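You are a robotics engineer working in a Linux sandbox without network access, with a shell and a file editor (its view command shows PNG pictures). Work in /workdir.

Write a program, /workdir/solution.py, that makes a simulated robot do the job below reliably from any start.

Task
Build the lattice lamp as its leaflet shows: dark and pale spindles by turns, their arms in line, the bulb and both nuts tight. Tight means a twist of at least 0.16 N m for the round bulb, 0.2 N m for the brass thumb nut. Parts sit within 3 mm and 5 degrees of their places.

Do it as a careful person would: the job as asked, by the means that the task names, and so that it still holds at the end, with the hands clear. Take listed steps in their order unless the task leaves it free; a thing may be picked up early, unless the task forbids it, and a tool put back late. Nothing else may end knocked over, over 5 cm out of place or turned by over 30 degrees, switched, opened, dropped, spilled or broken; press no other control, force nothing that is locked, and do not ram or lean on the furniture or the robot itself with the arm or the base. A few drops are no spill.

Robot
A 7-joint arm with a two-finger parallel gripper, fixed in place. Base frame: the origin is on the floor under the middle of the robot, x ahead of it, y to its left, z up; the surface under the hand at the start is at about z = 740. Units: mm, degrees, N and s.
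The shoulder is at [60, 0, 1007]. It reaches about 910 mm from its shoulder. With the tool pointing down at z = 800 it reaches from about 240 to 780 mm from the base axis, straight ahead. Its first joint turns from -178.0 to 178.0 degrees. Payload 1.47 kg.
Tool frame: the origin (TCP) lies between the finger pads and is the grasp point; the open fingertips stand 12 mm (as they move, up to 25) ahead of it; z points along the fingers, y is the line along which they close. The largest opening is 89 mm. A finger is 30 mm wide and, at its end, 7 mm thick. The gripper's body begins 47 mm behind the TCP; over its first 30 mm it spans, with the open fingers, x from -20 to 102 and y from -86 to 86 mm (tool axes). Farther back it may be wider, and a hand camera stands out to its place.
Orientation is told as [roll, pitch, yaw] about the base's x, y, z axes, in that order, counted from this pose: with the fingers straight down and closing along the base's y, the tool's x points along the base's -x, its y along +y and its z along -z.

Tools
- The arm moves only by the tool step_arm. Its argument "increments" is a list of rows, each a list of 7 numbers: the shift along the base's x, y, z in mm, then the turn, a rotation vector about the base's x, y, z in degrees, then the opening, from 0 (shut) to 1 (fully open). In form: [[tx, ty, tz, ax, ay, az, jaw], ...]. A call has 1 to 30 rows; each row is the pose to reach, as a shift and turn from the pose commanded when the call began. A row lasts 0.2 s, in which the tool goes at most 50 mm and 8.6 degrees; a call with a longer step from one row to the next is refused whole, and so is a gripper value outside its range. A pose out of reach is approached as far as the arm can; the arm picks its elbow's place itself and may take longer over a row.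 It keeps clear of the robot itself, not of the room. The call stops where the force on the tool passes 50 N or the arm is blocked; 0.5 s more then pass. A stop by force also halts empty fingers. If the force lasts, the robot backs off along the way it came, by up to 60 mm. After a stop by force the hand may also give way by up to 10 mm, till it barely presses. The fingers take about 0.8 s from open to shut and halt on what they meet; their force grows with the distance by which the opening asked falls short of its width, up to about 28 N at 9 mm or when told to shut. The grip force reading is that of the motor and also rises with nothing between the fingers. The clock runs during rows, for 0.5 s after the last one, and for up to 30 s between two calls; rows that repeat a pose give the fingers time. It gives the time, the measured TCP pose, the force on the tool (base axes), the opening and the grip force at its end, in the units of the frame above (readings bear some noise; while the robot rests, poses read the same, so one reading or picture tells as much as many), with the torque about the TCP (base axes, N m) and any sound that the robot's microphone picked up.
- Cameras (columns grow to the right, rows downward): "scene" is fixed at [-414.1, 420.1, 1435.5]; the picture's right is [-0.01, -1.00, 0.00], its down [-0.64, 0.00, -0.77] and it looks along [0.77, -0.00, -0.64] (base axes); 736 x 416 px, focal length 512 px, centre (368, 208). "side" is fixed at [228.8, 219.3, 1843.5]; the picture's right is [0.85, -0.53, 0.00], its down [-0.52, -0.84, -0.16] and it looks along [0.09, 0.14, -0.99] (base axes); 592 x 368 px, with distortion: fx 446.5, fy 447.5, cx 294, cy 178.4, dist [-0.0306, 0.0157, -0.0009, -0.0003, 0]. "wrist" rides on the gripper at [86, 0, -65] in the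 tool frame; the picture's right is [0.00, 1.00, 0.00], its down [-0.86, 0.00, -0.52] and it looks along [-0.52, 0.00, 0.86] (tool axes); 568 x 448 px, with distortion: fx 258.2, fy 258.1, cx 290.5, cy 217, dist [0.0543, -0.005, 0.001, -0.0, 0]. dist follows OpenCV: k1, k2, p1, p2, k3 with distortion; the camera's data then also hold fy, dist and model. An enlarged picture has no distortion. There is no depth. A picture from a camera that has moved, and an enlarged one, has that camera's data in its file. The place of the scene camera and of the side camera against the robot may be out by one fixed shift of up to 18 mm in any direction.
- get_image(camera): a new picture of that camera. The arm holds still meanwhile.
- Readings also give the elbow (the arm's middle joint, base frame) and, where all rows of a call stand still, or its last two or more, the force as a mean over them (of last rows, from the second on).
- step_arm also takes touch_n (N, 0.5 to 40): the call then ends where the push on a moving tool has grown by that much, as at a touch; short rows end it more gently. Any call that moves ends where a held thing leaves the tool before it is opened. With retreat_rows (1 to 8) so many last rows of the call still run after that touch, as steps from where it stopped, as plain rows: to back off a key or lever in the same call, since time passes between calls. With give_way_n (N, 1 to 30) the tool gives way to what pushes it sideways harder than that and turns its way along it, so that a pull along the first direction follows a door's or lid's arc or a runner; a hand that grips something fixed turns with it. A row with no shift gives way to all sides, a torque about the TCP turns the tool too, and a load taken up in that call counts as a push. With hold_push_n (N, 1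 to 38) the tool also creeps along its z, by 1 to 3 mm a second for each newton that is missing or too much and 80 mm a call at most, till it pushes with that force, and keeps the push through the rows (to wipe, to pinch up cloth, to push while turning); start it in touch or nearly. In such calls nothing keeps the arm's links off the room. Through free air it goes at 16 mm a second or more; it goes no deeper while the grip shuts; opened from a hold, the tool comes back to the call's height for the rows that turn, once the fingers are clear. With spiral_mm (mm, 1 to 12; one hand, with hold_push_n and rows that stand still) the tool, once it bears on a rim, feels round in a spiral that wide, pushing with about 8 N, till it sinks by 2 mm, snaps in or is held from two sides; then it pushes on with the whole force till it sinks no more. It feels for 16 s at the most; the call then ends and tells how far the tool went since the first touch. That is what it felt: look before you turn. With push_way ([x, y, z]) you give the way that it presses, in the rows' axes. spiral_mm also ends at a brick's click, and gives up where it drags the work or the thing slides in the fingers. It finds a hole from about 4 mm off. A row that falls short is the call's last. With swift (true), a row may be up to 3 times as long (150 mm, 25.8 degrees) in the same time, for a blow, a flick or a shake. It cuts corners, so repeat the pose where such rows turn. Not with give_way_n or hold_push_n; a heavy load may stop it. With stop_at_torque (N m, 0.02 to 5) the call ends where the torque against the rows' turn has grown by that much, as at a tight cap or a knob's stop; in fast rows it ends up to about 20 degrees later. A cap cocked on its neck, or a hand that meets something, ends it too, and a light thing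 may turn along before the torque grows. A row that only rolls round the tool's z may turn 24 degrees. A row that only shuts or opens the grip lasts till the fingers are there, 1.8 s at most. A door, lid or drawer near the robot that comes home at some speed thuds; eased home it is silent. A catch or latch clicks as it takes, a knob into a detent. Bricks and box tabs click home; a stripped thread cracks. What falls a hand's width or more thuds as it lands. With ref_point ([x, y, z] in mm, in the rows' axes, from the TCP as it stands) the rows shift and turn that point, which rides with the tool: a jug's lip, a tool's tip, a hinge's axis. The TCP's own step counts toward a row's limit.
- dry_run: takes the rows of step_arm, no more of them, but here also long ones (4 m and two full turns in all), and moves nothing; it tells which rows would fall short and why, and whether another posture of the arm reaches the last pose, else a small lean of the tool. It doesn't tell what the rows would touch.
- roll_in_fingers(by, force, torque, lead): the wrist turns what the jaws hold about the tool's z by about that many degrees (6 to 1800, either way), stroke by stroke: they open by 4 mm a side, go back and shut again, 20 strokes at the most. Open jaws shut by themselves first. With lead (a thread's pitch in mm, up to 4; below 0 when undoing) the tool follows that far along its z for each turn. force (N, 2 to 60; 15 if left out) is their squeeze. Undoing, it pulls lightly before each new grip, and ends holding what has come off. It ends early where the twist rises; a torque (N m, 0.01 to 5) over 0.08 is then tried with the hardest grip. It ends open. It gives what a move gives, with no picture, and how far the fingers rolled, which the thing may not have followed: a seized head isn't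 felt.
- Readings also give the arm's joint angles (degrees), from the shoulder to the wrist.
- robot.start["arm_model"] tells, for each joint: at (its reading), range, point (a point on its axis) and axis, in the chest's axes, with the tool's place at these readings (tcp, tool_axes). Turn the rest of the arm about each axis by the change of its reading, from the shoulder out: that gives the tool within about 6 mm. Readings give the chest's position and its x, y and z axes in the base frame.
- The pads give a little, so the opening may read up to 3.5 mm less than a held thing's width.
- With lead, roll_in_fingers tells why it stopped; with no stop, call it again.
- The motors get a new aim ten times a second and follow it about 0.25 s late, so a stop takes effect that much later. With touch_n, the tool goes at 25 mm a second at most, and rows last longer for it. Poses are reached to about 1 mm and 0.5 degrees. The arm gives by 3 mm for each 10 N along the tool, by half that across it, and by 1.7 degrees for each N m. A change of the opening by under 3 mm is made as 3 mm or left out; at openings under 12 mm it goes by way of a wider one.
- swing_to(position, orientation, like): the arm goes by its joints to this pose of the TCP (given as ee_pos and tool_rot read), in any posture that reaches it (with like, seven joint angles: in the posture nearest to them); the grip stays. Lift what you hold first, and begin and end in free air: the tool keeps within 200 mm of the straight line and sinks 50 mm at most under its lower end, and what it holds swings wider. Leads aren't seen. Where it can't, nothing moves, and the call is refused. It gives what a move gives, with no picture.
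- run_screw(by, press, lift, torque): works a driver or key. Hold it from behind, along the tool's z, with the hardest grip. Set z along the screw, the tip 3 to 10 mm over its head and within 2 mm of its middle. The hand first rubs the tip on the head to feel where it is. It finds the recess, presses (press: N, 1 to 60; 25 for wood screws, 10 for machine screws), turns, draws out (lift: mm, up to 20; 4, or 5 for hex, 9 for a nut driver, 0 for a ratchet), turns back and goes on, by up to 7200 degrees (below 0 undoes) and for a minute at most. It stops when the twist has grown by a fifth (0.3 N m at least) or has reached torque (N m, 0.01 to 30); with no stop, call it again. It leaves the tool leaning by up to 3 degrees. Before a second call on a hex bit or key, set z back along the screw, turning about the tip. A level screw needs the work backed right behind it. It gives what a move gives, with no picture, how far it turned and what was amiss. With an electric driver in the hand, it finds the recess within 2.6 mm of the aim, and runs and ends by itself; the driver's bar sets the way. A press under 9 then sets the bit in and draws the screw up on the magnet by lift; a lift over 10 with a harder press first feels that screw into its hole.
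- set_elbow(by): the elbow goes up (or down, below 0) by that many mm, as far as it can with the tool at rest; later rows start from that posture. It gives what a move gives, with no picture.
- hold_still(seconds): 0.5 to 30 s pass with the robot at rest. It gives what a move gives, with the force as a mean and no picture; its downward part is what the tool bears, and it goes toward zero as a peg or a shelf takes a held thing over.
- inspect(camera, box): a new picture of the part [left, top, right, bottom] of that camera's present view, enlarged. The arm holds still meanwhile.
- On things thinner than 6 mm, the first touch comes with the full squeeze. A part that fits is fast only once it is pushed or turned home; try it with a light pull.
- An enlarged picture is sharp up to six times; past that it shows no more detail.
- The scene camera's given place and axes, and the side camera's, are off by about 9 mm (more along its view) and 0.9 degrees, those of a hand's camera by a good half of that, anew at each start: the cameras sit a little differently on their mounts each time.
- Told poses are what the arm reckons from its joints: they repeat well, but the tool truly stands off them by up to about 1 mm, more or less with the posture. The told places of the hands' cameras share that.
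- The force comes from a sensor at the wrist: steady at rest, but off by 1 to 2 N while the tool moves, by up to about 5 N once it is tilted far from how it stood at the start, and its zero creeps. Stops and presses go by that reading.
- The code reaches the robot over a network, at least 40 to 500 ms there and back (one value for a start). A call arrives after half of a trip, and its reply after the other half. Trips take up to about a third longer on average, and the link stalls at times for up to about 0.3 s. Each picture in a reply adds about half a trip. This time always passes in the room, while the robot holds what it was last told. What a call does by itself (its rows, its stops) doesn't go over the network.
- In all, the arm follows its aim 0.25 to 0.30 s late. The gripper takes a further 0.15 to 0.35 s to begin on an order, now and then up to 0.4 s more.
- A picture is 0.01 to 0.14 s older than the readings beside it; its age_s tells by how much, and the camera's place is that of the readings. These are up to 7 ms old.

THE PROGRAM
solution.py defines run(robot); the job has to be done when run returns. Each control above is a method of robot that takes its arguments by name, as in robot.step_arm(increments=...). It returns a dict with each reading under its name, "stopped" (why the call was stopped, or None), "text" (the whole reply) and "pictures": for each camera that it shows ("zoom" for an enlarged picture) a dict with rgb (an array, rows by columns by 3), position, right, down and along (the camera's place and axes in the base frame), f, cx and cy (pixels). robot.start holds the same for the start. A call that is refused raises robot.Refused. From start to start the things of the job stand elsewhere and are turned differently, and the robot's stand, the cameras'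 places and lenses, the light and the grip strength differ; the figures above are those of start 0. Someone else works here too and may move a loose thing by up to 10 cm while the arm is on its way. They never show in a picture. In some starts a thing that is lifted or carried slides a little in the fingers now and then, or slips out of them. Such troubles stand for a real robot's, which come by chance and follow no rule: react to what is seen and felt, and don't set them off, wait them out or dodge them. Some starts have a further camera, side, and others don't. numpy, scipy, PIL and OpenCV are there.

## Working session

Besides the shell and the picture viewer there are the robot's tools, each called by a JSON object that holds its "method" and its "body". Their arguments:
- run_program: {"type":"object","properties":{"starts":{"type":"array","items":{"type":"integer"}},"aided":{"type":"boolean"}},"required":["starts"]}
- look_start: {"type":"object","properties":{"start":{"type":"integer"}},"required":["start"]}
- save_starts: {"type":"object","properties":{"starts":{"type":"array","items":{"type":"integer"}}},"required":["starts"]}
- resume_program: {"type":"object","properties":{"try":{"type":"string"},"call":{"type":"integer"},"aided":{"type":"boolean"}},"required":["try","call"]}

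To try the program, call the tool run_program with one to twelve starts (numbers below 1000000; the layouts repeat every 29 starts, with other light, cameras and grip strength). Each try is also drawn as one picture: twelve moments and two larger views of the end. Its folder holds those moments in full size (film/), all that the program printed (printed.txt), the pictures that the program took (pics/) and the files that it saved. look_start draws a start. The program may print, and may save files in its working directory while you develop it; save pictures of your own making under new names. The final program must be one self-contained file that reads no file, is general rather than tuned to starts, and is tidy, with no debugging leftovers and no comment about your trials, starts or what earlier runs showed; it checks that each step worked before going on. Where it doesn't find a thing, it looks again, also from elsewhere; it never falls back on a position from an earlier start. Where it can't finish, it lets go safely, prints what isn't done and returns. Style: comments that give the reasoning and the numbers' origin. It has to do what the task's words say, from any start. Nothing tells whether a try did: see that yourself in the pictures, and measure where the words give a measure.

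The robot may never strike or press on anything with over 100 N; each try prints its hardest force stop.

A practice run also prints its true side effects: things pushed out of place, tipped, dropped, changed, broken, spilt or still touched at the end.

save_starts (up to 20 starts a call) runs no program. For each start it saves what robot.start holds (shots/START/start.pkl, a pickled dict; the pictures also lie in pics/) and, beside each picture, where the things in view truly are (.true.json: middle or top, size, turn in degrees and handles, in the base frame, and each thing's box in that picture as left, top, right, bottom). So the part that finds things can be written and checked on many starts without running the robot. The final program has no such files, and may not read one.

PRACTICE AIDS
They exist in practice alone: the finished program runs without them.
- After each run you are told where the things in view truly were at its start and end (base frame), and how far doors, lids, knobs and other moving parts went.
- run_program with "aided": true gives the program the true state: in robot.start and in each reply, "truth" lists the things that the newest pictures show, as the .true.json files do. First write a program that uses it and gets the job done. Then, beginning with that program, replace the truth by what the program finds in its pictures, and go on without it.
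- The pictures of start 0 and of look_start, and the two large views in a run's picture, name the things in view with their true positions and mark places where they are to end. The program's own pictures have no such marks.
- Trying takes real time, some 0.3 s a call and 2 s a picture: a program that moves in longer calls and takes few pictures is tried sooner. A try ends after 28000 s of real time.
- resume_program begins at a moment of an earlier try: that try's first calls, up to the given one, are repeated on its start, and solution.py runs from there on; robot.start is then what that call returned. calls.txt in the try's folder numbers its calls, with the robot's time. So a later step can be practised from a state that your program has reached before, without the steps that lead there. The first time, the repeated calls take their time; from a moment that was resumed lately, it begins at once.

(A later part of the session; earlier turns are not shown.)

{"method": "run_program", "body": {"starts": [1,2,4,8,10,13,14,17,18,19], "aided": true}}

```text
start 1: the program ran to its end; ended at 83 s after 67 calls; force stops 0; side effects: none; picture: runs/007_start1/film.png
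truly, at the start (base frame, mm): weighted lamp plinth middle [446.0, 311.0, 845.0], turned 57.0 degrees; dark spindle middle [161.0, 766.0, 780.0], turned -4.0 degrees; dark spindle middle [224.0, 646.0, 791.0], turned -45.0 degrees; dark spindle middle [258.0, 612.0, 791.0], turned -45.0 degrees; dark spindle middle [356.0, 605.0, 780.0], turned -82.0 degrees; dark spindle middle [326.0, 544.0, 791.0], turned -45.0 degrees; pale spindle middle [484.0, 150.0, 780.0], turned -77.0 degrees; pale spindle middle [520.0, 119.0, 780.0], turned -139.0 degrees; pale spindle middle [608.0, 113.0, 791.0], turned -45.0 degrees; pale spindle middle [642.0, 79.0, 791.0], turned -45.0 degrees; pale spindle middle [725.0, -11.0, 780.0], turned 87.0 degrees; bored post middle [299.0, 689.0, 771.0], turned -124.0 degrees; bored post middle [115.0, 527.0, 771.0], turned -176.0 degrees; bored post middle [114.0, 664.0, 771.0], turned -149.0 degrees; bored post middle [68.0, 594.0, 771.0], turned -170.0 degrees; middle rail middle [128.0, 353.0, 750.0], turned -40.0 degrees
truly, at the end (base frame, mm): weighted lamp plinth middle [446.0, 311.0, 845.0], turned 57.0 degrees; dark spindle middle [161.0, 766.0, 780.0], turned -4.0 degrees; dark spindle middle [224.0, 646.0, 791.0], turned -45.0 degrees; dark spindle middle [258.0, 612.0, 791.0], turned -45.0 degrees; dark spindle middle [356.0, 605.0, 780.0], turned -82.0 degrees; dark spindle middle [326.0, 544.0, 791.0], turned -45.0 degrees; pale spindle middle [484.0, 150.0, 780.0], turned -77.0 degrees; pale spindle middle [520.0, 119.0, 780.0], turned -139.0 degrees; pale spindle middle [608.0, 113.0, 791.0], turned -45.0 degrees; pale spindle middle [642.0, 79.0, 791.0], turned -45.0 degrees; pale spindle middle [725.0, -11.0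, 780.0], turned 87.0 degrees; bored post middle [299.0, 689.0, 771.0], turned -124.0 degrees; bored post middle [115.0, 527.0, 771.0], turned -176.0 degrees; bored post middle [114.0, 664.0, 771.0], turned -149.0 degrees; bored post middle [68.0, 594.0, 771.0], turned -170.0 degrees; middle rail middle [128.0, 353.0, 750.0], turned -40.0 degrees
 81.2 -95.2] [ 455.8   82.8 -100.9] 12
None [ 204.  373. 1080.] [0.3 0.1 0.2] [-0.09 -0.1  -0.03] [ 81.1 -15.3 -18.  114.3  10.3  81.6 -96.8] [ 455.8   82.8 -100.9] 14
None [ 117.  396. 1080.] [ 0.2 -0.6 -0.1] [-0.09 -0.1  -0.03] [ 85.9 -14.8 -11.  114.4  12.1  82.  -98.5] [ 455.8   82.8 -100.9] 16
None [  10.  588. 1080.] [ 0.   0.1 -1. ] [-0.07  0.1  -0.13] [104.2  25.6  -4.7  65.7 -13.   90.2  95.1] [605.2  90.7  96.2] 20
None [ 113.  588. 1080.] [-0.6 -0.1 -0.1] [-0.04 -0.3  -0.23] [ 96.2  25.7  -7.7  65.5 -11.3  90.2  94.2] [605.2  90.7  96.2] 21
None [ 214.  570. 1080.] [-0.8 -0.1  0. ] [-0.09 -0.2  -0.03] [ 88.4  25.8 -11.   65.5 -10.   90.1  93.6] [605.2  90.7  96.2] 23
None [ 311.  534. 1080.] [ 1.3 -0.2 -0.2] [-0.12  0.1   0.06] [ 83.1  26.5 -18.2  65.5  -7.   89.8  92. ] [605.2  90.7  96.2] 24
None [ 400.  483. 1080.] [-0.6  0.5  0.3] [-0.04  0.1  -0.23] [ 75.3  26.7 -21.2  65.6  -5.7  89.6  91.1] [605.2  90.7  96.2] 26
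None [ 478.  416. 1080.] [-0.3  0.4  0.1] [0.28 0.1  0.06] [ 67.5  26.8 -24.5  66.1  -4.3  89.1  90.6] [605.2  90.7  96.2] 28
None [ 544.  337. 1080.] [-0.1 -0.2 -0.5] [-0.14 -0.1   0.16] [ 59.2  27.6 -27.6  65.6  -2.4  89.6  89.7] [605.2  90.7  96.2] 30
None [ 595.  248. 1080.] [ 0.1 -0.2  0.6] [-0.12 -0.    0.06] [ 51.1  28.2 -30.6  65.3  -1.   89.7  88.8] [605.2  90.7  96.2] 31
None [ 630.  151. 1080.] [-0.1 -0.1 -0.1] [ 0.34  0.2  -0.13] [ 43.3  28.1 -33.6  66.4  -0.1  88.7  88.1] [605.2  90.7  96.2] 33
None [ 648.   50. 1080.] [ 0.2  0.4 -0.8] [-0.07 -0.3   0.26] [ 36.   29.7 -38.7  65.7   3.4  89.4  86.7] [605.2  90.7  96.2] 34
None [ 648.  -53. 1080.] [-0.4  0.   0.6] [-0.12 -0.    0.06] [ 27.5  30.3 -41.3  65.4   4.5  89.8  85.7] [605.2  90.7  96.2] 36
None [ 168.  549. 1080.] [-0.7  0.3 -0.3] [-0.04 -0.1  -0.23] [72.4  3.9  6.8 98.4 -0.6 62.9  0.2] [513.7  62.7   0. ] 40
50.0
20.0
0.0
(1, 0, 0) [ 1.2 -0.2  0. ] [0.0, 14.9, -101.0]
(1, 0, 0) [1.  0.1 0.1] [0.0, 14.9, -101.0]
(1, 0, 0) [ 0.9 -0.1  0.1] [0.0, 14.8, -101.0]
(-0.5, 0, 0) [-0.1  0.   0. ] [0.0, 14.8, -101.0]
(-0.5, 0, 0) [-1.1  0.  -0.3] [0.0, 14.8, -101.0]
(0, 0.3, 0) [0.1 0.  0. ] [0.0, 14.8, -101.0]
(0, 0.3, 0) [0.1 1.  0.3] [0.0, 14.9, -101.0]
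(0, 0.3, 0) [ 0.   0.  -0.1] [0.0, 14.9, -101.0]
(0, 0, 0) [0. 0. 0.] [0.0, 14.9, -101.0]
(0, 0, 0) [0. 0. 0.] [0.0, 14.9, -101.0]
(0, 0, -5) [ 0.1  0.3 -4.9] [0.0, 14.8, -101.0]
(0, 0, -5) [-0.1 -0.1 -5. ] [0.0, 14.8, -101.0]
(3, 3, 0) [3.3 2.8 0.2] [0.0, 14.8, -101.0]
(0, 0, 0) [-0.1 -0.1  0. ] [0.0, 14.8, -101.0]

start 2: the program ran to its end; ended at 77 s after 68 calls; force stops 0; side effects: none; picture: runs/007_start2/film.png
truly, at the start (base frame, mm): weighted lamp plinth middle [496.0, -54.0, 845.0], turned 0.0 degrees; dark spindle middle [438.0, 397.0, 780.0], turned -164.0 degrees; dark spindle middle [549.0, 336.0, 791.0], turned -79.0 degrees; dark spindle middle [558.0, 289.0, 791.0], turned -79.0 degrees; dark spindle middle [567.0, 242.0, 791.0], turned -79.0 degrees; dark spindle middle [576.0, 195.0, 791.0], turned -79.0 degrees; pale spindle middle [415.0, -189.0, 780.0], turned -147.0 degrees; pale spindle middle [477.0, -301.0, 791.0], turned -98.0 degrees; pale spindle middle [471.0, -349.0, 791.0], turned -98.0 degrees; pale spindle middle [464.0, -396.0, 791.0], turned -98.0 degrees; pale spindle middle [370.0, -495.0, 780.0], turned 82.0 degrees; bored post middle [275.0, 147.0, 771.0], turned -111.0 degrees; bored post middle [643.0, 97.0, 771.0], turned 136.0 degrees; bored post middle [406.0, 269.0, 771.0], turned 18.0 degrees; bored post middle [670.0, 332.0, 771.0], turned 90.0 degrees; middle rail middle [321.0, 244.0, 750.0], turned -90.0 degrees
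truly, at the end (base frame, mm): weighted lamp plinth middle [496.0, -54.0, 845.0], turned 0.0 degrees; dark spindle middle [438.0, 397.0, 780.0], turned -164.0 degrees; dark spindle middle [549.0, 336.0, 791.0], turned -79.0 degrees; dark spindle middle [558.0, 289.0, 791.0], turned -79.0 degrees; dark spindle middle [567.0, 242.0, 791.0], turned -79.0 degrees; dark spindle middle [576.0, 195.0, 791.0], turned -79.0 degrees; pale spindle middle [415.0, -189.0, 780.0], turned -147.0 degrees; pale spindle middle [477.0, -301.0, 791.0], turned -98.0 degrees; pale spindle middle [471.0, -349.0, 791.0], turned -98.0 degrees; pale spindle middle [464.0, -396.0, 791.0], turned -98.0 degrees; pale spindle middle [370.0, -495.0, 780.0], turned 82.0 degrees; bored post middle [275.0, 147.0, 771.0], turned -111.0 degrees; bored post middle [643.0, 97.0, 771.0], turned 136.0 degrees; bored post middle [406.0, 269.0, 771.0], turned 18.0 degrees; bored post middle [670.0, 332.0, 771.0], turned 90.0 degrees; middle rail middle [321.0, 244.0, 750.0], turned -90.0 degrees
2.8 -100.9] 12
None [ 428.  156. 1080.] [-0.2  0.5 -0.6] [ 0.09 -0.2  -0.35] [ 60.2 -19.2 -38.4 114.5   3.   80.8 -90.4] [ 455.9   82.8 -100.9] 14
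None [ 384.  235. 1080.] [ 1.1 -0.8  0.4] [ 0.12  0.2  -0.06] [ 65.4 -17.3 -32.6 114.2   6.   81.2 -92.9] [ 455.9   82.8 -100.9] 15
None [ 448.  445. 1080.] [ 0.2  0.1 -1.1] [ 0.04  0.1  -0.15] [ 74.2  27.6 -28.7  66.   -2.2  89.1  89.2] [605.2  90.7  96.2] 19
None [ 519.  371. 1080.] [-0.  -0.6  1. ] [ 0.06 -0.4   0.14] [ 65.8  27.9 -31.6  65.9  -0.4  89.3  88.5] [605.2  90.7  96.2] 20
None [ 576.  285. 1080.] [-0.3 -0.4 -0.4] [ 0.04  0.2  -0.15] [ 59.7  29.2 -37.6  66.1   2.1  89.2  86.8] [605.2  90.7  96.2] 22
None [ 618.  191. 1080.] [0.5 0.6 0.2] [-0.21 -0.1   0.04] [ 50.6  30.4 -39.9  64.9   4.1  90.   86. ] [605.2  90.7  96.2] 24
None [ 643.   92. 1080.] [-0.1  0.8  0.1] [0.26 0.1  0.13] [ 42.7  30.3 -42.5  66.2   4.8  89.1  85.7] [605.2  90.7  96.2] 25
None [ 650.  -11. 1080.] [ 0.2 -0.6 -1.1] [-0.03  0.   -0.25] [ 33.4  31.2 -44.6  65.8   6.4  89.5  84.4] [605.2  90.7  96.2] 27
None [ 639. -113. 1080.] [-0.4  0.6  0.5] [-0.21  0.2   0.04] [ 25.8  32.6 -49.   65.3   9.   90.3  83.3] [605.2  90.7  96.2] 28
None [ 611. -212. 1080.] [ 0.2 -1.1  0.2] [ 0.02 -0.1  -0.06] [ 16.6  33.2 -50.9  65.4  10.4  90.1  82.4] [605.2  90.7  96.2] 29
None [ 565. -304. 1080.] [-0.2  0.6  0.8] [-0.16 -0.1   0.23] [  7.7  33.8 -52.9  65.4  11.6  90.4  82.1] [605.2  90.7  96.2] 31
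None [ 505. -388. 1080.] [ 0.2  0.3 -0.8] [ 0.14  0.1  -0.15] [ -0.1  35.  -56.8  66.   13.8  90.   80.5] [605.2  90.7  96.2] 32
None [ 431. -459. 1080.] [ 0.5 -0.3  0.1] [-0.01 -0.1   0.04] [ -9.9  36.  -58.3  65.2  15.3  90.8  80. ] [605.2  90.7  96.2] 33
None [ 530.  305. 1080.] [-0.4  0.7  0.7] [ 0.02  0.1  -0.06] [ 45.3   3.7 -12.8  98.6   1.1  62.6  -0.7] [513.7  62.8   0. ] 37
49.9
20.0
0.0
(1, 0, 0) [ 1.3 -0.5 -0.2] [-0.2, 15.0, -147.2]
(1, 0, 0) [-0.1  0.1  0. ] [-0.2, 15.0, -147.1]
(1, 0, 0) [1.7 0.3 0.4] [-0.2, 15.1, -147.1]
(-0.5, 0, 0) [-0.1  0.  -0.1] [-0.2, 15.1, -147.1]
(-0.5, 0, 0) [-1.4  0.1  0. ] [-0.2, 15.0, -147.1]
(0, 0.3, 0) [ 0.1 -0.1  0. ] [-0.2, 15.0, -147.1]
(0, 0.3, 0) [0. 0. 0.] [-0.2, 15.0, -147.1]
(0, 0.3, 0) [0.7 1.  0.3] [-0.2, 15.1, -147.1]
(0, 0, 0) [ 0.   0.  -0.1] [-0.2, 15.1, -147.1]
(0, 0, 0) [0. 0. 0.] [-0.2, 15.1, -147.1]
(0, 0, -5) [-0.1 -0.2 -5.1] [-0.2, 15.0, -147.1]
(0, 0, -5) [ 0.1 -0.1 -5. ] [-0.2, 15.1, -147.1]
(3, 3, 0) [2.8 3.5 0.3] [-0.2, 15.0, -147.1]
(0, 0, 0) [-0.1  0.   0.1] [-0.2, 15.0, -147.1]

start 4: the program ran to its end; ended at 70 s after 68 calls; force stops 0; side effects: none; picture: runs/007_start4/film.png
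truly, at the start (base frame, mm): weighted lamp plinth middle [511.0, 197.0, 845.0], turned -43.0 degrees; dark spindle middle [351.0, 648.0, 780.0], turned 167.0 degrees; dark spindle middle [331.0, 527.0, 791.0], turned -44.0 degrees; dark spindle middle [390.0, 577.0, 780.0], turned -111.0 degrees; dark spindle middle [400.0, 461.0, 791.0], turned -44.0 degrees; dark spindle middle [513.0, 440.0, 780.0], turned 1.0 degrees; pale spindle middle [665.0, 77.0, 791.0], turned -43.0 degrees; pale spindle middle [638.0, -28.0, 780.0], turned 155.0 degrees; pale spindle middle [734.0, 11.0, 791.0], turned -43.0 degrees; pale spindle middle [769.0, -22.0, 791.0], turned -43.0 degrees; pale spindle middle [787.0, -149.0, 780.0], turned -170.0 degrees; bored post middle [134.0, 520.0, 771.0], turned 63.0 degrees; bored post middle [460.0, 505.0, 771.0], turned 4.0 degrees; bored post middle [269.0, 646.0, 771.0], turned -31.0 degrees; bored post middle [258.0, 502.0, 751.0], turned 129.0 degrees; middle rail middle [142.0, 379.0, 750.0], turned 150.0 degrees
truly, at the end (base frame, mm): weighted lamp plinth middle [511.0, 197.0, 845.0], turned -43.0 degrees; dark spindle middle [351.0, 648.0, 780.0], turned 167.0 degrees; dark spindle middle [331.0, 527.0, 791.0], turned -44.0 degrees; dark spindle middle [390.0, 577.0, 780.0], turned -111.0 degrees; dark spindle middle [400.0, 461.0, 791.0], turned -44.0 degrees; dark spindle middle [513.0, 440.0, 780.0], turned 1.0 degrees; pale spindle middle [665.0, 77.0, 791.0], turned -43.0 degrees; pale spindle middle [638.0, -28.0, 780.0], turned 155.0 degrees; pale spindle middle [734.0, 11.0, 791.0], turned -43.0 degrees; pale spindle middle [769.0, -22.0, 791.0], turned -43.0 degrees; pale spindle middle [787.0, -149.0, 780.0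], turned -170.0 degrees; bored post middle [134.0, 520.0, 771.0], turned 63.0 degrees; bored post middle [460.0, 505.0, 771.0], turned 4.0 degrees; bored post middle [269.0, 646.0, 771.0], turned -31.0 degrees; bored post middle [258.0, 502.0, 751.0], turned 129.0 degrees; middle rail middle [142.0, 379.0, 750.0], turned 150.0 degrees
 297.  322. 1080.] [-0.5  0.4  0.3] [-0.18  0.1   0.3 ] [ -24.5  -28.7   53.5  112.1   35.9   93.7 -119.6] [ 455.7   82.8 -101. ] 14
None [ 219.  367. 1080.] [-0.2  0.3 -0.3] [ 0.18 -0.   -0.28] [ -16.8  -31.8   56.1  111.4   38.5   96.2 -122.6] [ 455.7   82.8 -101. ] 15
None [ 166.  580. 1080.] [-0.6  0.7  0.4] [-0.18  0.   -0.09] [-60.7 -35.1 124.7  64.8  13.4  90.8  80.9] [605.1  90.7  96.2] 19
None [ 266.  553. 1080.] [ 0.4 -0.6 -0.3] [-0.18 -0.1  -0.09] [-69.7 -35.6 122.6  65.3  14.7  90.8  80. ] [605.1  90.7  96.2] 20
None [ 359.  509. 1080.] [-1.1  0.5  0.4] [0.17 0.   0.1 ] [-77.6 -37.1 118.5  65.5  17.4  91.   79. ] [605.1  90.7  96.2] 21
None [ 442.  449. 1080.] [ 0.8 -0.4 -0.1] [0.1  0.1  0.01] [-87.4 -37.5 117.7  65.5  17.9  91.   78.4] [605.1  90.7  96.2] 23
None [ 515.  376. 1080.] [-2.   1.5 -0.5] [ 0.05 -0.2  -0.19] [-96.8 -38.  116.7  65.5  18.9  91.4  78. ] [605.1  90.7  96.2] 24
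None [ 573.  291. 1080.] [ 1.5 -1.7 -0.2] [-0.28  0.1   0.3 ] [-106.7  -40.   113.6   64.4   21.5   92.6   76.8] [605.1  90.7  96.2] 25
None [ 616.  198. 1080.] [0.1 0.3 0.5] [ 0.02 -0.   -0.09] [-115.9  -40.1  112.7   64.8   22.1   92.3   76.3] [605.1  90.7  96.2] 27
None [ 642.   98. 1080.] [ 0.2  1.6 -1.1] [-0.15  0.   -0.19] [-125.6  -40.7  112.    64.7   22.7   92.5   76. ] [605.1  90.7  96.2] 28
None [ 650.   -4. 1080.] [ 0.1 -1.2 -0.2] [0.32 0.1  0.3 ] [-134.2  -41.8  108.7   65.5   24.9   92.4   75. ] [605.1  90.7  96.2] 29
None [ 640. -107. 1080.] [0.5 0.6 0.8] [-0.    0.1   0.01] [-144.9  -42.5  108.6   64.2   25.6   93.5   74.8] [605.1  90.7  96.2] 31
None [ 613. -206. 1080.] [-0.3 -0.8  0.5] [-0.02 -0.1  -0.28] [-154.6  -42.5  108.1   64.6   25.9   93.4   74.1] [605.1  90.7  96.2] 32
None [ 309.  502. 1080.] [-0.7 -0.1 -0.4] [-0.18  0.2  -0.09] [-72.8  -4.8 134.6  99.    4.1  62.4  -2.8] [513.6  62.7   0. ] 36
50.0
20.0
0.0
(1, 0, 0) [ 1.2  0.1 -0.1] [0.1, 15.2, -116.4]
(1, 0, 0) [1.2 0.2 0.1] [0.1, 15.2, -116.4]
(1, 0, 0) [-0.1  0.  -0.1] [0.1, 15.2, -116.4]
(-0.5, 0, 0) [0. 0. 0.] [0.1, 15.2, -116.4]
(-0.5, 0, 0) [0. 0. 0.] [0.1, 15.2, -116.4]
(0, 0.3, 0) [0. 0. 0.] [0.1, 15.2, -116.4]
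(0, 0.3, 0) [-0.6  0.7  0.2] [0.1, 15.2, -116.4]
(0, 0.3, 0) [ 0.1 -0.1 -0.1] [0.1, 15.2, -116.4]
(0, 0, 0) [0. 0. 0.] [0.1, 15.2, -116.4]
(0, 0, 0) [0. 0. 0.] [0.1, 15.2, -116.4]
(0, 0, -5) [-0.1  0.1 -4.9] [0.1, 15.2, -116.4]
(0, 0, -5) [ 0.1  1.1 -4.8] [0.1, 15.2, -116.4]
(3, 3, 0) [ 2.8  2.6 -0.2] [0.1, 15.2, -116.4]
(0, 0, 0) [-0.1 -0.1  0.1] [0.1, 15.2, -116.4]

start 8: the program ran to its end; ended at 68 s after 67 calls; force stops 0; side effects: none; picture: runs/007_start8/film.png
truly, at the start (base frame, mm): weighted lamp plinth middle [540.0, 210.0, 845.0], turned -41.0 degrees; dark spindle middle [324.0, 535.0, 791.0], turned -44.0 degrees; dark spindle middle [402.0, 576.0, 780.0], turned 43.0 degrees; dark spindle middle [393.0, 468.0, 791.0], turned -44.0 degrees; dark spindle middle [508.0, 487.0, 780.0], turned 43.0 degrees; dark spindle middle [555.0, 364.0, 780.0], turned -96.0 degrees; pale spindle middle [708.0, 47.0, 791.0], turned -46.0 degrees; pale spindle middle [742.0, 13.0, 791.0], turned -46.0 degrees; pale spindle middle [775.0, -22.0, 791.0], turned -46.0 degrees; pale spindle middle [809.0, -56.0, 791.0], turned -46.0 degrees; pale spindle middle [804.0, -202.0, 780.0], turned 25.0 degrees; bored post middle [310.0, 210.0, 771.0], turned 135.0 degrees; bored post middle [317.0, 119.0, 771.0], turned -12.0 degrees; bored post middle [408.0, 393.0, 765.0], turned -101.0 degrees; bored post middle [521.0, 442.0, 771.0], turned 54.0 degrees; middle rail middle [282.0, 304.0, 750.0], turned -46.0 degrees
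truly, at the end (base frame, mm): weighted lamp plinth middle [540.0, 210.0, 845.0], turned -41.0 degrees; dark spindle middle [324.0, 535.0, 791.0], turned -44.0 degrees; dark spindle middle [402.0, 576.0, 780.0], turned 43.0 degrees; dark spindle middle [393.0, 468.0, 791.0], turned -44.0 degrees; dark spindle middle [508.0, 487.0, 780.0], turned 43.0 degrees; dark spindle middle [555.0, 364.0, 780.0], turned -96.0 degrees; pale spindle middle [708.0, 47.0, 791.0], turned -46.0 degrees; pale spindle middle [742.0, 13.0, 791.0], turned -46.0 degrees; pale spindle middle [775.0, -22.0, 791.0], turned -46.0 degrees; pale spindle middle [809.0, -56.0, 791.0], turned -46.0 degrees; pale spindle middle [804.0, -202.0, 780.0], turned 25.0 degrees; bored post middle [310.0, 210.0, 771.0], turned 135.0 degrees; bored post middle [317.0, 119.0, 771.0], turned -12.0 degrees; bored post middle [408.0, 393.0, 765.0], turned -101.0 degrees; bored post middle [521.0, 442.0, 771.0], turned 54.0 degrees; middle rail middle [282.0, 304.0, 750.0], turned -46.0 degrees
455.8   82.8 -100.9] 11
None [ 297.  322. 1080.] [ 0.1 -0.6  0.1] [-0.23 -0.3   0.11] [ 98.1 -21.9 -43.7 114.8  -0.3  80.4 -87. ] [ 455.8   82.8 -100.9] 12
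None [ 219.  367. 1080.] [-0.4  0.5  0.4] [ 0.17 -0.1   0.12] [103.4 -18.9 -38.1 114.3   3.4  80.9 -90.3] [ 455.8   82.8 -100.9] 14
None [ 166.  580. 1080.] [-0.1 -0.4 -0.4] [ 0.05 -0.2  -0.17] [110.6  29.3 -38.1  66.1   2.7  89.1  86.5] [605.2  90.7  96.2] 18
None [ 265.  553. 1080.] [-0.5  0.3 -0.2] [-0.13 -0.1   0.12] [101.4  30.1 -39.9  65.5   3.9  89.6  86.2] [605.2  90.7  96.2] 19
None [ 358.  509. 1080.] [0.1 0.1 0.5] [-0.03  0.   -0.27] [ 92.6  30.5 -41.9  65.4   4.9  89.7  85.2] [605.2  90.7  96.2] 21
None [ 442.  450. 1080.] [ 0.3  0.8 -0.3] [-0.28  0.1   0.31] [ 84.9  32.2 -46.5  64.9   7.7  90.2  84.3] [605.2  90.7  96.2] 22
None [ 514.  376. 1080.] [-0.1 -0.8  0.1] [ 0.27 -0.3  -0.27] [ 76.5  31.7 -48.5  66.5   8.6  89.1  83.2] [605.2  90.7  96.2] 23
None [ 573.  292. 1080.] [-0.   0.2 -0.6] [0.07 0.3  0.11] [ 68.6  33.7 -52.8  65.8  11.1  89.9  82.2] [605.2  90.7  96.2] 24
None [ 616.  198. 1080.] [0.1 0.3 0.7] [ 0.15 -0.1  -0.17] [ 59.   34.1 -54.   65.6  12.3  90.1  81.4] [605.2  90.7  96.2] 26
None [ 642.   99. 1080.] [-0.2 -0.5 -0.2] [-0.13 -0.    0.5 ] [ 49.6  34.8 -55.4  65.5  13.2  90.5  81.4] [605.2  90.7  96.2] 27
None [ 650.   -4. 1080.] [ 0.6 -0.8  0. ] [ 0.02  0.2  -0.08] [ 41.   36.3 -58.8  65.1  15.6  90.9  79.6] [605.2  90.7  96.2] 29
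None [ 640. -106. 1080.] [-0.2  0.7  0.2] [-0.25 -0.2  -0.18] [ 31.1  36.8 -59.6  64.7  16.5  91.6  79.2] [605.2  90.7  96.2] 30
None [ 613. -205. 1080.] [ 0.  -0.5 -0.1] [0.14 0.2  0.21] [ 23.   37.8 -63.   65.5  18.4  91.   78.4] [605.2  90.7  96.2] 32
None [ 309.  502. 1080.] [-1.  0.  0.] [ 0.2  -0.2   0.02] [ 81.2   4.  -18.3  98.4   1.8  63.   -1.2] [513.7  62.7   0. ] 35
50.2
20.1
0.0
(1, 0, 0) [ 2.  -0.6  0.1] [-0.3, 14.8, -116.5]
(1, 0, 0) [0.6 0.5 0. ] [-0.3, 14.8, -116.5]
(1, 0, 0) [ 1.   0.2 -0.1] [-0.3, 14.8, -116.5]
(-0.5, 0, 0) [-0.2  0.   0. ] [-0.3, 14.8, -116.5]
(-0.5, 0, 0) [-1.1 -0.2  0. ] [-0.3, 14.8, -116.5]
(0, 0.3, 0) [0.1 0.  0.1] [-0.3, 14.8, -116.5]
(0, 0.3, 0) [0. 0. 0.] [-0.3, 14.8, -116.5]
(0, 0.3, 0) [-0.3  0.7  0.1] [-0.3, 14.8, -116.5]
(0, 0, 0) [ 0.  -0.1  0. ] [-0.3, 14.8, -116.5]
(0, 0, 0) [0. 0. 0.] [-0.3, 14.8, -116.5]
(0, 0, -5) [ 0.1  0.2 -5.2] [-0.3, 14.8, -116.5]
(0, 0, -5) [-0.1  0.  -5. ] [-0.3, 14.8, -116.5]
(3, 3, 0) [3.7 2.9 0.1] [-0.3, 14.8, -116.5]
(0, 0, 0) [-0.1  0.   0.1] [-0.3, 14.8, -116.5]

start 10: the program ran to its end; ended at 64 s after 67 calls; force stops 0; side effects: none; picture: runs/007_start10/film.png
truly, at the start (base frame, mm): weighted lamp plinth middle [583.0, 282.0, 845.0], turned -137.0 degrees; dark spindle middle [376.0, 677.0, 780.0], turned 132.0 degrees; dark spindle middle [438.0, 619.0, 780.0], turned 174.0 degrees; dark spindle middle [397.0, 523.0, 791.0], turned -52.0 degrees; dark spindle middle [426.0, 485.0, 791.0], turned -52.0 degrees; dark spindle middle [489.0, 537.0, 780.0], turned -5.0 degrees; pale spindle middle [734.0, 95.0, 791.0], turned -50.0 degrees; pale spindle middle [670.0, 32.0, 780.0], turned 107.0 degrees; pale spindle middle [661.0, -22.0, 780.0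], turned -27.0 degrees; pale spindle middle [827.0, -14.0, 791.0], turned -50.0 degrees; pale spindle middle [858.0, -51.0, 791.0], turned -50.0 degrees; bored post middle [232.0, 646.0, 771.0], turned 76.0 degrees; bored post middle [173.0, 532.0, 783.0], turned 122.0 degrees; bored post middle [289.0, 204.0, 771.0], turned 88.0 degrees; bored post middle [407.0, 308.0, 771.0], turned -65.0 degrees; middle rail middle [174.0, 424.0, 750.0], turned 139.0 degrees
truly, at the end (base frame, mm): weighted lamp plinth middle [583.0, 282.0, 845.0], turned -137.0 degrees; dark spindle middle [376.0, 677.0, 780.0], turned 132.0 degrees; dark spindle middle [438.0, 619.0, 780.0], turned 174.0 degrees; dark spindle middle [397.0, 523.0, 791.0], turned -52.0 degrees; dark spindle middle [426.0, 485.0, 791.0], turned -52.0 degrees; dark spindle middle [489.0, 537.0, 780.0], turned -5.0 degrees; pale spindle middle [734.0, 95.0, 791.0], turned -50.0 degrees; pale spindle middle [670.0, 32.0, 780.0], turned 107.0 degrees; pale spindle middle [661.0, -22.0, 780.0], turned -27.0 degrees; pale spindle middle [827.0, -14.0, 791.0], turned -50.0 degrees; pale spindle middle [858.0, -51.0, 791.0], turned -50.0 degrees; bored post middle [232.0, 646.0, 771.0], turned 76.0 degrees; bored post middle [173.0, 532.0, 783.0], turned 122.0 degrees; bored post middle [289.0, 204.0, 771.0], turned 88.0 degrees; bored post middle [407.0, 308.0, 771.0], turned -65.0 degrees; middle rail middle [174.0, 424.0, 750.0], turned 139.0 degrees
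.1  81.2 -94.4] [ 455.8   82.8 -100.9] 10
None [ 270.  340. 1080.] [ 0.2  0.4 -0.5] [-0.01  0.1   0.03] [ 75.4 -15.6 -22.1 114.4   9.4  81.4 -95.8] [ 455.8   82.8 -100.9] 11
None [ 188.  379. 1080.] [ 0.6 -0.4  0.3] [ 0.04  0.1  -0.17] [ 80.2 -14.9 -15.3 114.2  11.2  82.  -97.7] [ 455.8   82.8 -100.9] 13
None [ 118.  587. 1080.] [-0.   0.2  0.4] [ 0.19 -0.1   0.03] [ 96.2  25.6  -8.5  65.7 -11.2  89.9  94.3] [605.1  90.7  96.2] 17
None [ 219.  568. 1080.] [-1.7 -0.1 -0.1] [ 0.14 -0.2  -0.17] [ 88.5  25.5 -11.6  66.1  -9.8  89.6  93.6] [605.1  90.7  96.2] 18
None [ 315.  532. 1080.] [0.6 0.  0. ] [-0.28 -0.1  -0.07] [ 80.3  26.5 -14.9  64.8  -8.3  90.4  92.6] [605.1  90.7  96.2] 19
None [ 404.  479. 1080.] [-0.4  0.4 -0.1] [-0.11  0.1   0.03] [ 72.7  26.6 -18.1  65.3  -7.1  90.   92.1] [605.1  90.7  96.2] 21
None [ 482.  412. 1080.] [ 0.3 -0.3  0.2] [0.31 0.1  0.32] [ 65.   26.3 -21.5  66.3  -5.8  89.   91.6] [605.1  90.7  96.2] 22
None [ 547.  333. 1080.] [ 0.5 -0.3  0.3] [-0.03 -0.1  -0.26] [ 58.7  27.6 -27.7  65.6  -2.4  89.5  89.2] [605.1  90.7  96.2] 23
None [ 598.  243. 1080.] [-0.1  0.8 -0.7] [-0.06  0.   -0.17] [ 50.8  28.1 -30.7  65.7  -1.1  89.4  88.7] [605.1  90.7  96.2] 25
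None [ 632.  146. 1080.] [-0.2  0.2  0. ] [-0.21  0.2   0.03] [ 42.5  28.7 -33.7  65.4   0.3  89.8  88.1] [605.1  90.7  96.2] 26
None [ 648.   45. 1080.] [ 0.1 -0.6  0.2] [ 0.09 -0.1   0.03] [ 34.3  28.9 -36.5  66.1   1.8  89.2  87.2] [605.1  90.7  96.2] 27
None [ 647.  -58. 1080.] [ 0.2  0.9 -0.4] [0.07 0.   0.12] [ 27.6  30.4 -42.   65.9   4.8  89.4  85.7] [605.1  90.7  96.2] 28
None [ 628. -159. 1080.] [ 0.2 -0.6  0.1] [ 0.12 -0.   -0.07] [ 18.8  31.  -44.4  65.8   6.2  89.5  84.6] [605.1  90.7  96.2] 30
None [ 267.  520. 1080.] [ 1.1 -0.  -0.2] [-0.06  0.1   0.22] [62.2  3.7  6.3 98.6 -0.5 62.5  0.5] [513.6  62.7   0. ] 33
50.0
20.0
0.0
(1, 0, 0) [0.  0.  0.1] [0.1, 15.2, -111.8]
(1, 0, 0) [1.3 0.4 0. ] [0.1, 15.1, -111.8]
(1, 0, 0) [1.5 0.1 0.1] [0.1, 15.2, -111.8]
(-0.5, 0, 0) [-0.2  0.  -0.1] [0.1, 15.1, -111.8]
(-0.5, 0, 0) [-1.3 -0.3  0.1] [0.1, 15.1, -111.8]
(0, 0.3, 0) [0.1 0.  0. ] [0.1, 15.1, -111.8]
(0, 0.3, 0) [0.5 0.7 0.1] [0.1, 15.2, -111.8]
(0, 0.3, 0) [ 0.  -0.1  0. ] [0.1, 15.1, -111.8]
(0, 0, 0) [0.  0.1 0. ] [0.1, 15.2, -111.8]
(0, 0, 0) [0. 0. 0.] [0.1, 15.1, -111.8]
(0, 0, -5) [-0.1  0.2 -5.5] [0.1, 15.1, -111.8]
(0, 0, -5) [ 0.  -0.2 -4.7] [0.1, 15.1, -111.8]
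(3, 3, 0) [ 2.7  3.4 -0.1] [0.1, 15.2, -111.8]
(0, 0, 0) [-0.1 -0.1 -0.1] [0.1, 15.2, -111.8]

start 13: the program ran to its end; ended at 64 s after 67 calls; force stops 0; side effects: none; picture: runs/007_start13/film.png
truly, at the start (base frame, mm): weighted lamp plinth middle [438.0, 371.0, 845.0], turned -39.0 degrees; dark spindle middle [160.0, 749.0, 780.0], turned 104.0 degrees; dark spindle middle [240.0, 742.0, 780.0], turned 34.0 degrees; dark spindle middle [293.0, 682.0, 780.0], turned 111.0 degrees; dark spindle middle [334.0, 622.0, 780.0], turned 104.0 degrees; dark spindle middle [326.0, 544.0, 791.0], turned -45.0 degrees; pale spindle middle [511.0, 178.0, 791.0], turned -41.0 degrees; pale spindle middle [547.0, 147.0, 791.0], turned -41.0 degrees; pale spindle middle [583.0, 115.0, 791.0], turned -41.0 degrees; pale spindle middle [696.0, -23.0, 780.0], turned 126.0 degrees; pale spindle middle [760.0, 8.0, 780.0], turned -29.0 degrees; bored post middle [424.0, 547.0, 771.0], turned 122.0 degrees; bored post middle [215.0, 597.0, 767.0], turned 157.0 degrees; bored post middle [501.0, 487.0, 771.0], turned -63.0 degrees; bored post middle [235.0, 314.0, 771.0], turned -42.0 degrees; middle rail middle [22.0, 551.0, 750.0], turned -34.0 degrees
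truly, at the end (base frame, mm): weighted lamp plinth middle [438.0, 371.0, 845.0], turned -39.0 degrees; dark spindle middle [160.0, 749.0, 780.0], turned 104.0 degrees; dark spindle middle [240.0, 742.0, 780.0], turned 34.0 degrees; dark spindle middle [293.0, 682.0, 780.0], turned 111.0 degrees; dark spindle middle [334.0, 622.0, 780.0], turned 104.0 degrees; dark spindle middle [326.0, 544.0, 791.0], turned -45.0 degrees; pale spindle middle [511.0, 178.0, 791.0], turned -41.0 degrees; pale spindle middle [547.0, 147.0, 791.0], turned -41.0 degrees; pale spindle middle [583.0, 115.0, 791.0], turned -41.0 degrees; pale spindle middle [696.0, -23.0, 780.0], turned 126.0 degrees; pale spindle middle [760.0, 8.0, 780.0], turned -29.0 degrees; bored post middle [424.0, 547.0, 771.0], turned 122.0 degrees; bored post middle [215.0, 597.0, 767.0], turned 157.0 degrees; bored post middle [501.0, 487.0, 771.0], turned -63.0 degrees; bored post middle [235.0, 314.0, 771.0], turned -42.0 degrees; middle rail middle [22.0, 551.0, 750.0], turned -34.0 degrees
14.   10.   81.9 -96.1] [ 455.9   82.8 -100.9] 10
None [ 167.  385. 1080.] [-0.1  0.1 -0.2] [-0.02 -0.1   0.07] [ 81.6 -14.8 -13.6 114.3  11.5  81.9 -97.8] [ 455.9   82.8 -100.9] 11
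None [  78.  400. 1080.] [ 0.2 -0.5  0.1] [ 0.01 -0.1  -0.03] [ 90.1 -14.7  -9.8 114.3  12.4  82.2 -98.7] [ 455.9   82.8 -100.9] 12
None [ -47.  580. 1080.] [ 0.3 -0.5  0. ] [ 0.21 -0.2  -0.03] [107.4  25.1  -1.2  66.1 -14.3  90.1  95.9] [605.2  90.7  96.2] 16
None [  55.  590. 1080.] [-0.1 -0.4 -0.4] [ 0.16 -0.2  -0.22] [ 99.6  25.2  -4.4  66.2 -12.9  89.9  95. ] [605.2  90.7  96.2] 17
None [ 158.  582. 1080.] [-0.2  0.9  0. ] [-0.05  0.3   0.17] [ 92.   25.9  -7.7  65.2 -11.9  90.3  94.8] [605.2  90.7  96.2] 18
None [ 257.  556. 1080.] [-0.3 -0.8 -0.3] [-0.04  0.1  -0.22] [ 84.1  25.6 -10.9  66.  -10.3  89.8  93.6] [605.2  90.7  96.2] 19
None [ 351.  513. 1080.] [0.1 0.  0.3] [-0.17 -0.1   0.26] [ 76.2  26.3 -14.2  65.1  -8.6  90.2  93.1] [605.2  90.7  96.2] 21
None [ 436.  455. 1080.] [ 0.6 -0.3  0.4] [-0.04  0.1  -0.22] [ 70.5  26.8 -20.8  65.4  -5.9  89.8  91.1] [605.2  90.7  96.2] 22
None [ 509.  383. 1080.] [-0.   0.5  0.3] [ 0.16 -0.2   0.17] [ 62.7  26.9 -24.   65.9  -4.2  89.3  90.7] [605.2  90.7  96.2] 24
None [ 569.  299. 1080.] [-0.7 -0.2 -0.7] [ 0.18 -0.   -0.32] [ 54.9  27.  -27.2  66.6  -3.   88.9  89.6] [605.2  90.7  96.2] 25
None [ 613.  206. 1080.] [0.4 0.1 0.2] [-0.5  -0.    0.36] [ 46.3  28.6 -30.3  64.6  -1.   90.3  89. ] [605.2  90.7  96.2] 26
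None [ 640.  107. 1080.] [-0.3  0.8 -0.7] [ 0.16 -0.   -0.22] [ 38.6  28.2 -33.2  66.2   0.   89.   88. ] [605.2  90.7  96.2] 28
None [ 650.    5. 1080.] [ 0.7 -0.4  0.5] [0.16 0.   0.17] [ 31.8  29.8 -39.1  65.6   3.3  89.4  86.5] [605.2  90.7  96.2] 30
None [ 114.  557. 1080.] [ 0.2 -1.   0.5] [-0.57  0.1  -0.12] [72.4  3.6 12.7 98.8 -1.6 62.6  1. ] [513.7  62.8   0. ] 34
50.1
20.0
0.0
(1, 0, 0) [1.4 1.  0. ] [0.4, 15.0, -95.5]
(1, 0, 0) [ 0.8 -0.5 -0.2] [0.4, 15.0, -95.5]
(1, 0, 0) [ 1.   0.1 -0.1] [0.4, 15.0, -95.5]
(-0.5, 0, 0) [-0.1  0.1  0.1] [0.4, 15.0, -95.5]
(-0.5, 0, 0) [-1.  -0.2 -0.1] [0.4, 15.0, -95.5]
(0, 0.3, 0) [0.1 0.  0.1] [0.4, 15.0, -95.5]
(0, 0.3, 0) [ 0.   0.  -0.1] [0.4, 15.0, -95.5]
(0, 0.3, 0) [0.  1.4 0.1] [0.4, 15.0, -95.5]
(0, 0, 0) [0.1 0.  0. ] [0.4, 15.0, -95.5]
(0, 0, 0) [0. 0. 0.] [0.4, 15.0, -95.5]
(0, 0, -5) [ 0.  -0.1 -5. ] [0.4, 15.0, -95.5]
(0, 0, -5) [-0.1 -0.6 -4.3] [0.4, 15.0, -95.5]
(3, 3, 0) [ 3.4  2.7 -0.1] [0.4, 15.1, -95.5]
(0, 0, 0) [-0.1 -0.1 -0.1] [0.4, 15.0, -95.5]

start 14: the program ran to its end; ended at 69 s after 67 calls; force stops 0; side effects: none; picture: runs/007_start14/film.png
truly, at the start (base frame, mm): weighted lamp plinth middle [575.0, 287.0, 845.0], turned -38.0 degrees; dark spindle middle [252.0, 663.0, 780.0], turned 6.0 degrees; dark spindle middle [351.0, 696.0, 780.0], turned -144.0 degrees; dark spindle middle [445.0, 644.0, 780.0], turned 153.0 degrees; dark spindle middle [443.0, 509.0, 791.0], turned -46.0 degrees; dark spindle middle [510.0, 541.0, 780.0], turned 162.0 degrees; pale spindle middle [678.0, 99.0, 791.0], turned -36.0 degrees; pale spindle middle [717.0, 71.0, 791.0], turned -36.0 degrees; pale spindle middle [756.0, 43.0, 791.0], turned -36.0 degrees; pale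 spindle middle [794.0, 15.0, 791.0], turned -36.0 degrees; pale spindle middle [919.0, 1.0, 780.0], turned 162.0 degrees; bored post middle [308.0, 583.0, 764.0], turned -29.0 degrees; bored post middle [292.0, 412.0, 771.0], turned 31.0 degrees; bored post middle [466.0, 209.0, 771.0], turned -105.0 degrees; bored post middle [658.0, 385.0, 771.0], turned -109.0 degrees; middle rail middle [287.0, 278.0, 750.0], turned 135.0 degrees
truly, at the end (base frame, mm): weighted lamp plinth middle [575.0, 287.0, 845.0], turned -38.0 degrees; dark spindle middle [252.0, 663.0, 780.0], turned 6.0 degrees; dark spindle middle [351.0, 696.0, 780.0], turned -144.0 degrees; dark spindle middle [445.0, 644.0, 780.0], turned 153.0 degrees; dark spindle middle [443.0, 509.0, 791.0], turned -46.0 degrees; dark spindle middle [510.0, 541.0, 780.0], turned 162.0 degrees; pale spindle middle [678.0, 99.0, 791.0], turned -36.0 degrees; pale spindle middle [717.0, 71.0, 791.0], turned -36.0 degrees; pale spindle middle [756.0, 43.0, 791.0], turned -36.0 degrees; pale spindle middle [794.0, 15.0, 791.0], turned -36.0 degrees; pale spindle middle [919.0, 1.0, 780.0], turned 162.0 degrees; bored post middle [308.0, 583.0, 764.0], turned -29.0 degrees; bored post middle [292.0, 412.0, 771.0], turned 31.0 degrees; bored post middle [466.0, 209.0, 771.0], turned -105.0 degrees; bored post middle [658.0, 385.0, 771.0], turned -109.0 degrees; middle rail middle [287.0, 278.0, 750.0], turned 135.0 degrees
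-43.  114.4   0.9  80.8 -88.3] [ 455.9   82.8 -100.9] 11
None [ 265.  343. 1080.] [-0.2  0.2 -0.1] [0.07 0.4  0.12] [ 94.3 -18.7 -37.1 114.4   4.3  80.9 -91. ] [ 455.9   82.8 -100.9] 12
None [ 183.  381. 1080.] [-0.1  0.5  0.1] [-0.11 -0.2   0.02] [101.8 -17.6 -32.4 114.5   5.6  80.8 -92.3] [ 455.9   82.8 -100.9] 13
None [ 110.  588. 1080.] [0.4 0.3 0.1] [-0.03  0.1   0.12] [109.1  27.6 -26.9  65.4  -3.   89.6  89.8] [605.2  90.7  96.2] 17
None [ 211.  570. 1080.] [-1.5  0.1 -0.3] [-0.03  0.1  -0.27] [100.8  27.8 -29.3  65.7  -1.9  89.5  89.1] [605.2  90.7  96.2] 19
None [ 308.  535. 1080.] [-0.   0.4 -0.4] [-0.01 -0.3   0.02] [ 93.8  28.7 -34.5  65.8   1.1  89.3  87.6] [605.2  90.7  96.2] 20
None [ 397.  484. 1080.] [ 0.4 -0.2  0.9] [-0.01  0.1   0.02] [ 85.3  29.3 -37.   65.5   2.   89.5  87. ] [605.2  90.7  96.2] 21
None [ 476.  418. 1080.] [ 0.5 -0.8 -0.6] [ 0.02  0.1  -0.08] [ 78.7  30.4 -42.6  66.1   4.9  89.2  85.3] [605.2  90.7  96.2] 23
None [ 543.  340. 1080.] [-0.6  0.7  0.1] [0.27 0.   0.12] [ 70.   30.9 -44.7  66.1   6.3  89.2  84.9] [605.2  90.7  96.2] 24
None [ 594.  251. 1080.] [ 0.7 -0.2 -0.6] [-0.08 -0.2  -0.08] [ 60.4  32.  -46.5  65.2   7.9  90.   83.9] [605.2  90.7  96.2] 25
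None [ 630.  154. 1080.] [-0.5  0.3  0.2] [0.14 0.2  0.21] [ 52.2  32.1 -48.7  65.9   8.5  89.6  83.7] [605.2  90.7  96.2] 27
None [ 648.   53. 1080.] [ 0.8  0.4 -0.2] [-0.38  0.   -0.08] [ 43.4  34.5 -52.8  64.4  11.9  91.   81.7] [605.2  90.7  96.2] 28
None [ 648.  -50. 1080.] [-0.8 -1.4  0.4] [ 0.3  -0.2  -0.37] [ 35.   33.9 -54.6  66.2  12.4  89.8  80.9] [605.2  90.7  96.2] 30
None [ 630. -151. 1080.] [0.7 0.5 0.1] [ 0.07 -0.1   0.12] [ 25.3  35.  -55.9  65.4  13.7  90.5  81. ] [605.2  90.7  96.2] 31
None [ 260.  523. 1080.] [ 0.8 -1.1 -0.5] [-0.13 -0.    0.12] [78.6  3.7 -9.9 98.8  0.6 62.6 -0.4] [513.7  62.8   0. ] 35
49.9
20.0
0.0
(1, 0, 0) [1.1 0.  0. ] [0.0, 15.0, -111.1]
(1, 0, 0) [ 1.1  0.8 -0.1] [0.0, 15.0, -111.1]
(1, 0, 0) [ 1.2 -0.3  0.2] [0.0, 15.0, -111.1]
(-0.5, 0, 0) [-0.1  0.   0. ] [0.0, 15.0, -111.1]
(-0.5, 0, 0) [-1.   0.3  0.1] [0.0, 15.0, -111.1]
(0, 0.3, 0) [0.1 0.  0. ] [0.0, 15.0, -111.1]
(0, 0.3, 0) [0. 0. 0.] [0.0, 15.0, -111.1]
(0, 0.3, 0) [0. 0. 0.] [0.0, 15.0, -111.1]
(0, 0, 0) [0. 0. 0.] [0.0, 15.0, -111.1]
(0, 0, 0) [0. 0. 0.] [0.0, 15.0, -111.1]
(0, 0, -5) [ 0.   0.  -5.3] [0.0, 15.0, -111.1]
(0, 0, -5) [ 0.1  0.  -5.4] [0.0, 15.0, -111.1]
(3, 3, 0) [2.9 2.9 0.4] [0.0, 15.0, -111.1]
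(0, 0, 0) [-0.1  0.   0. ] [0.0, 15.0, -111.1]

start 17: the program ran to its end; ended at 82 s after 68 calls; force stops 0; side effects: none; picture: runs/007_start17/film.png
truly, at the start (base frame, mm): weighted lamp plinth middle [542.0, 342.0, 845.0], turned -46.0 degrees; dark spindle middle [368.0, 687.0, 780.0], turned 22.0 degrees; dark spindle middle [330.0, 610.0, 791.0], turned -45.0 degrees; dark spindle middle [421.0, 614.0, 780.0], turned -107.0 degrees; dark spindle middle [484.0, 606.0, 780.0], turned -137.0 degrees; dark spindle middle [432.0, 508.0, 791.0], turned -45.0 degrees; pale spindle middle [602.0, 107.0, 780.0], turned 137.0 degrees; pale spindle middle [688.0, 135.0, 791.0], turned -50.0 degrees; pale spindle middle [719.0, 98.0, 791.0], turned -50.0 degrees; pale spindle middle [750.0, 61.0, 791.0], turned -50.0 degrees; pale spindle middle [774.0, -70.0, 780.0], turned 56.0 degrees; bored post middle [353.0, 516.0, 763.0], turned 80.0 degrees; bored post middle [224.0, 521.0, 771.0], turned 146.0 degrees; bored post middle [290.0, 730.0, 771.0], turned -60.0 degrees; bored post middle [164.0, 553.0, 751.0], turned 125.0 degrees; middle rail middle [185.0, 397.0, 750.0], turned 167.0 degrees
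truly, at the end (base frame, mm): weighted lamp plinth middle [542.0, 342.0, 845.0], turned -46.0 degrees; dark spindle middle [368.0, 687.0, 780.0], turned 22.0 degrees; dark spindle middle [330.0, 610.0, 791.0], turned -45.0 degrees; dark spindle middle [421.0, 614.0, 780.0], turned -107.0 degrees; dark spindle middle [484.0, 606.0, 780.0], turned -137.0 degrees; dark spindle middle [432.0, 508.0, 791.0], turned -45.0 degrees; pale spindle middle [602.0, 107.0, 780.0], turned 137.0 degrees; pale spindle middle [688.0, 135.0, 791.0], turned -50.0 degrees; pale spindle middle [719.0, 98.0, 791.0], turned -50.0 degrees; pale spindle middle [750.0, 61.0, 791.0], turned -50.0 degrees; pale spindle middle [774.0, -70.0, 780.0], turned 56.0 degrees; bored post middle [353.0, 516.0, 763.0], turned 80.0 degrees; bored post middle [224.0, 521.0, 771.0], turned 146.0 degrees; bored post middle [290.0, 730.0, 771.0], turned -60.0 degrees; bored post middle [164.0, 553.0, 751.0], turned 125.0 degrees; middle rail middle [185.0, 397.0, 750.0], turned 167.0 degrees
19.6] [ 455.8   82.8 -100.9] 13
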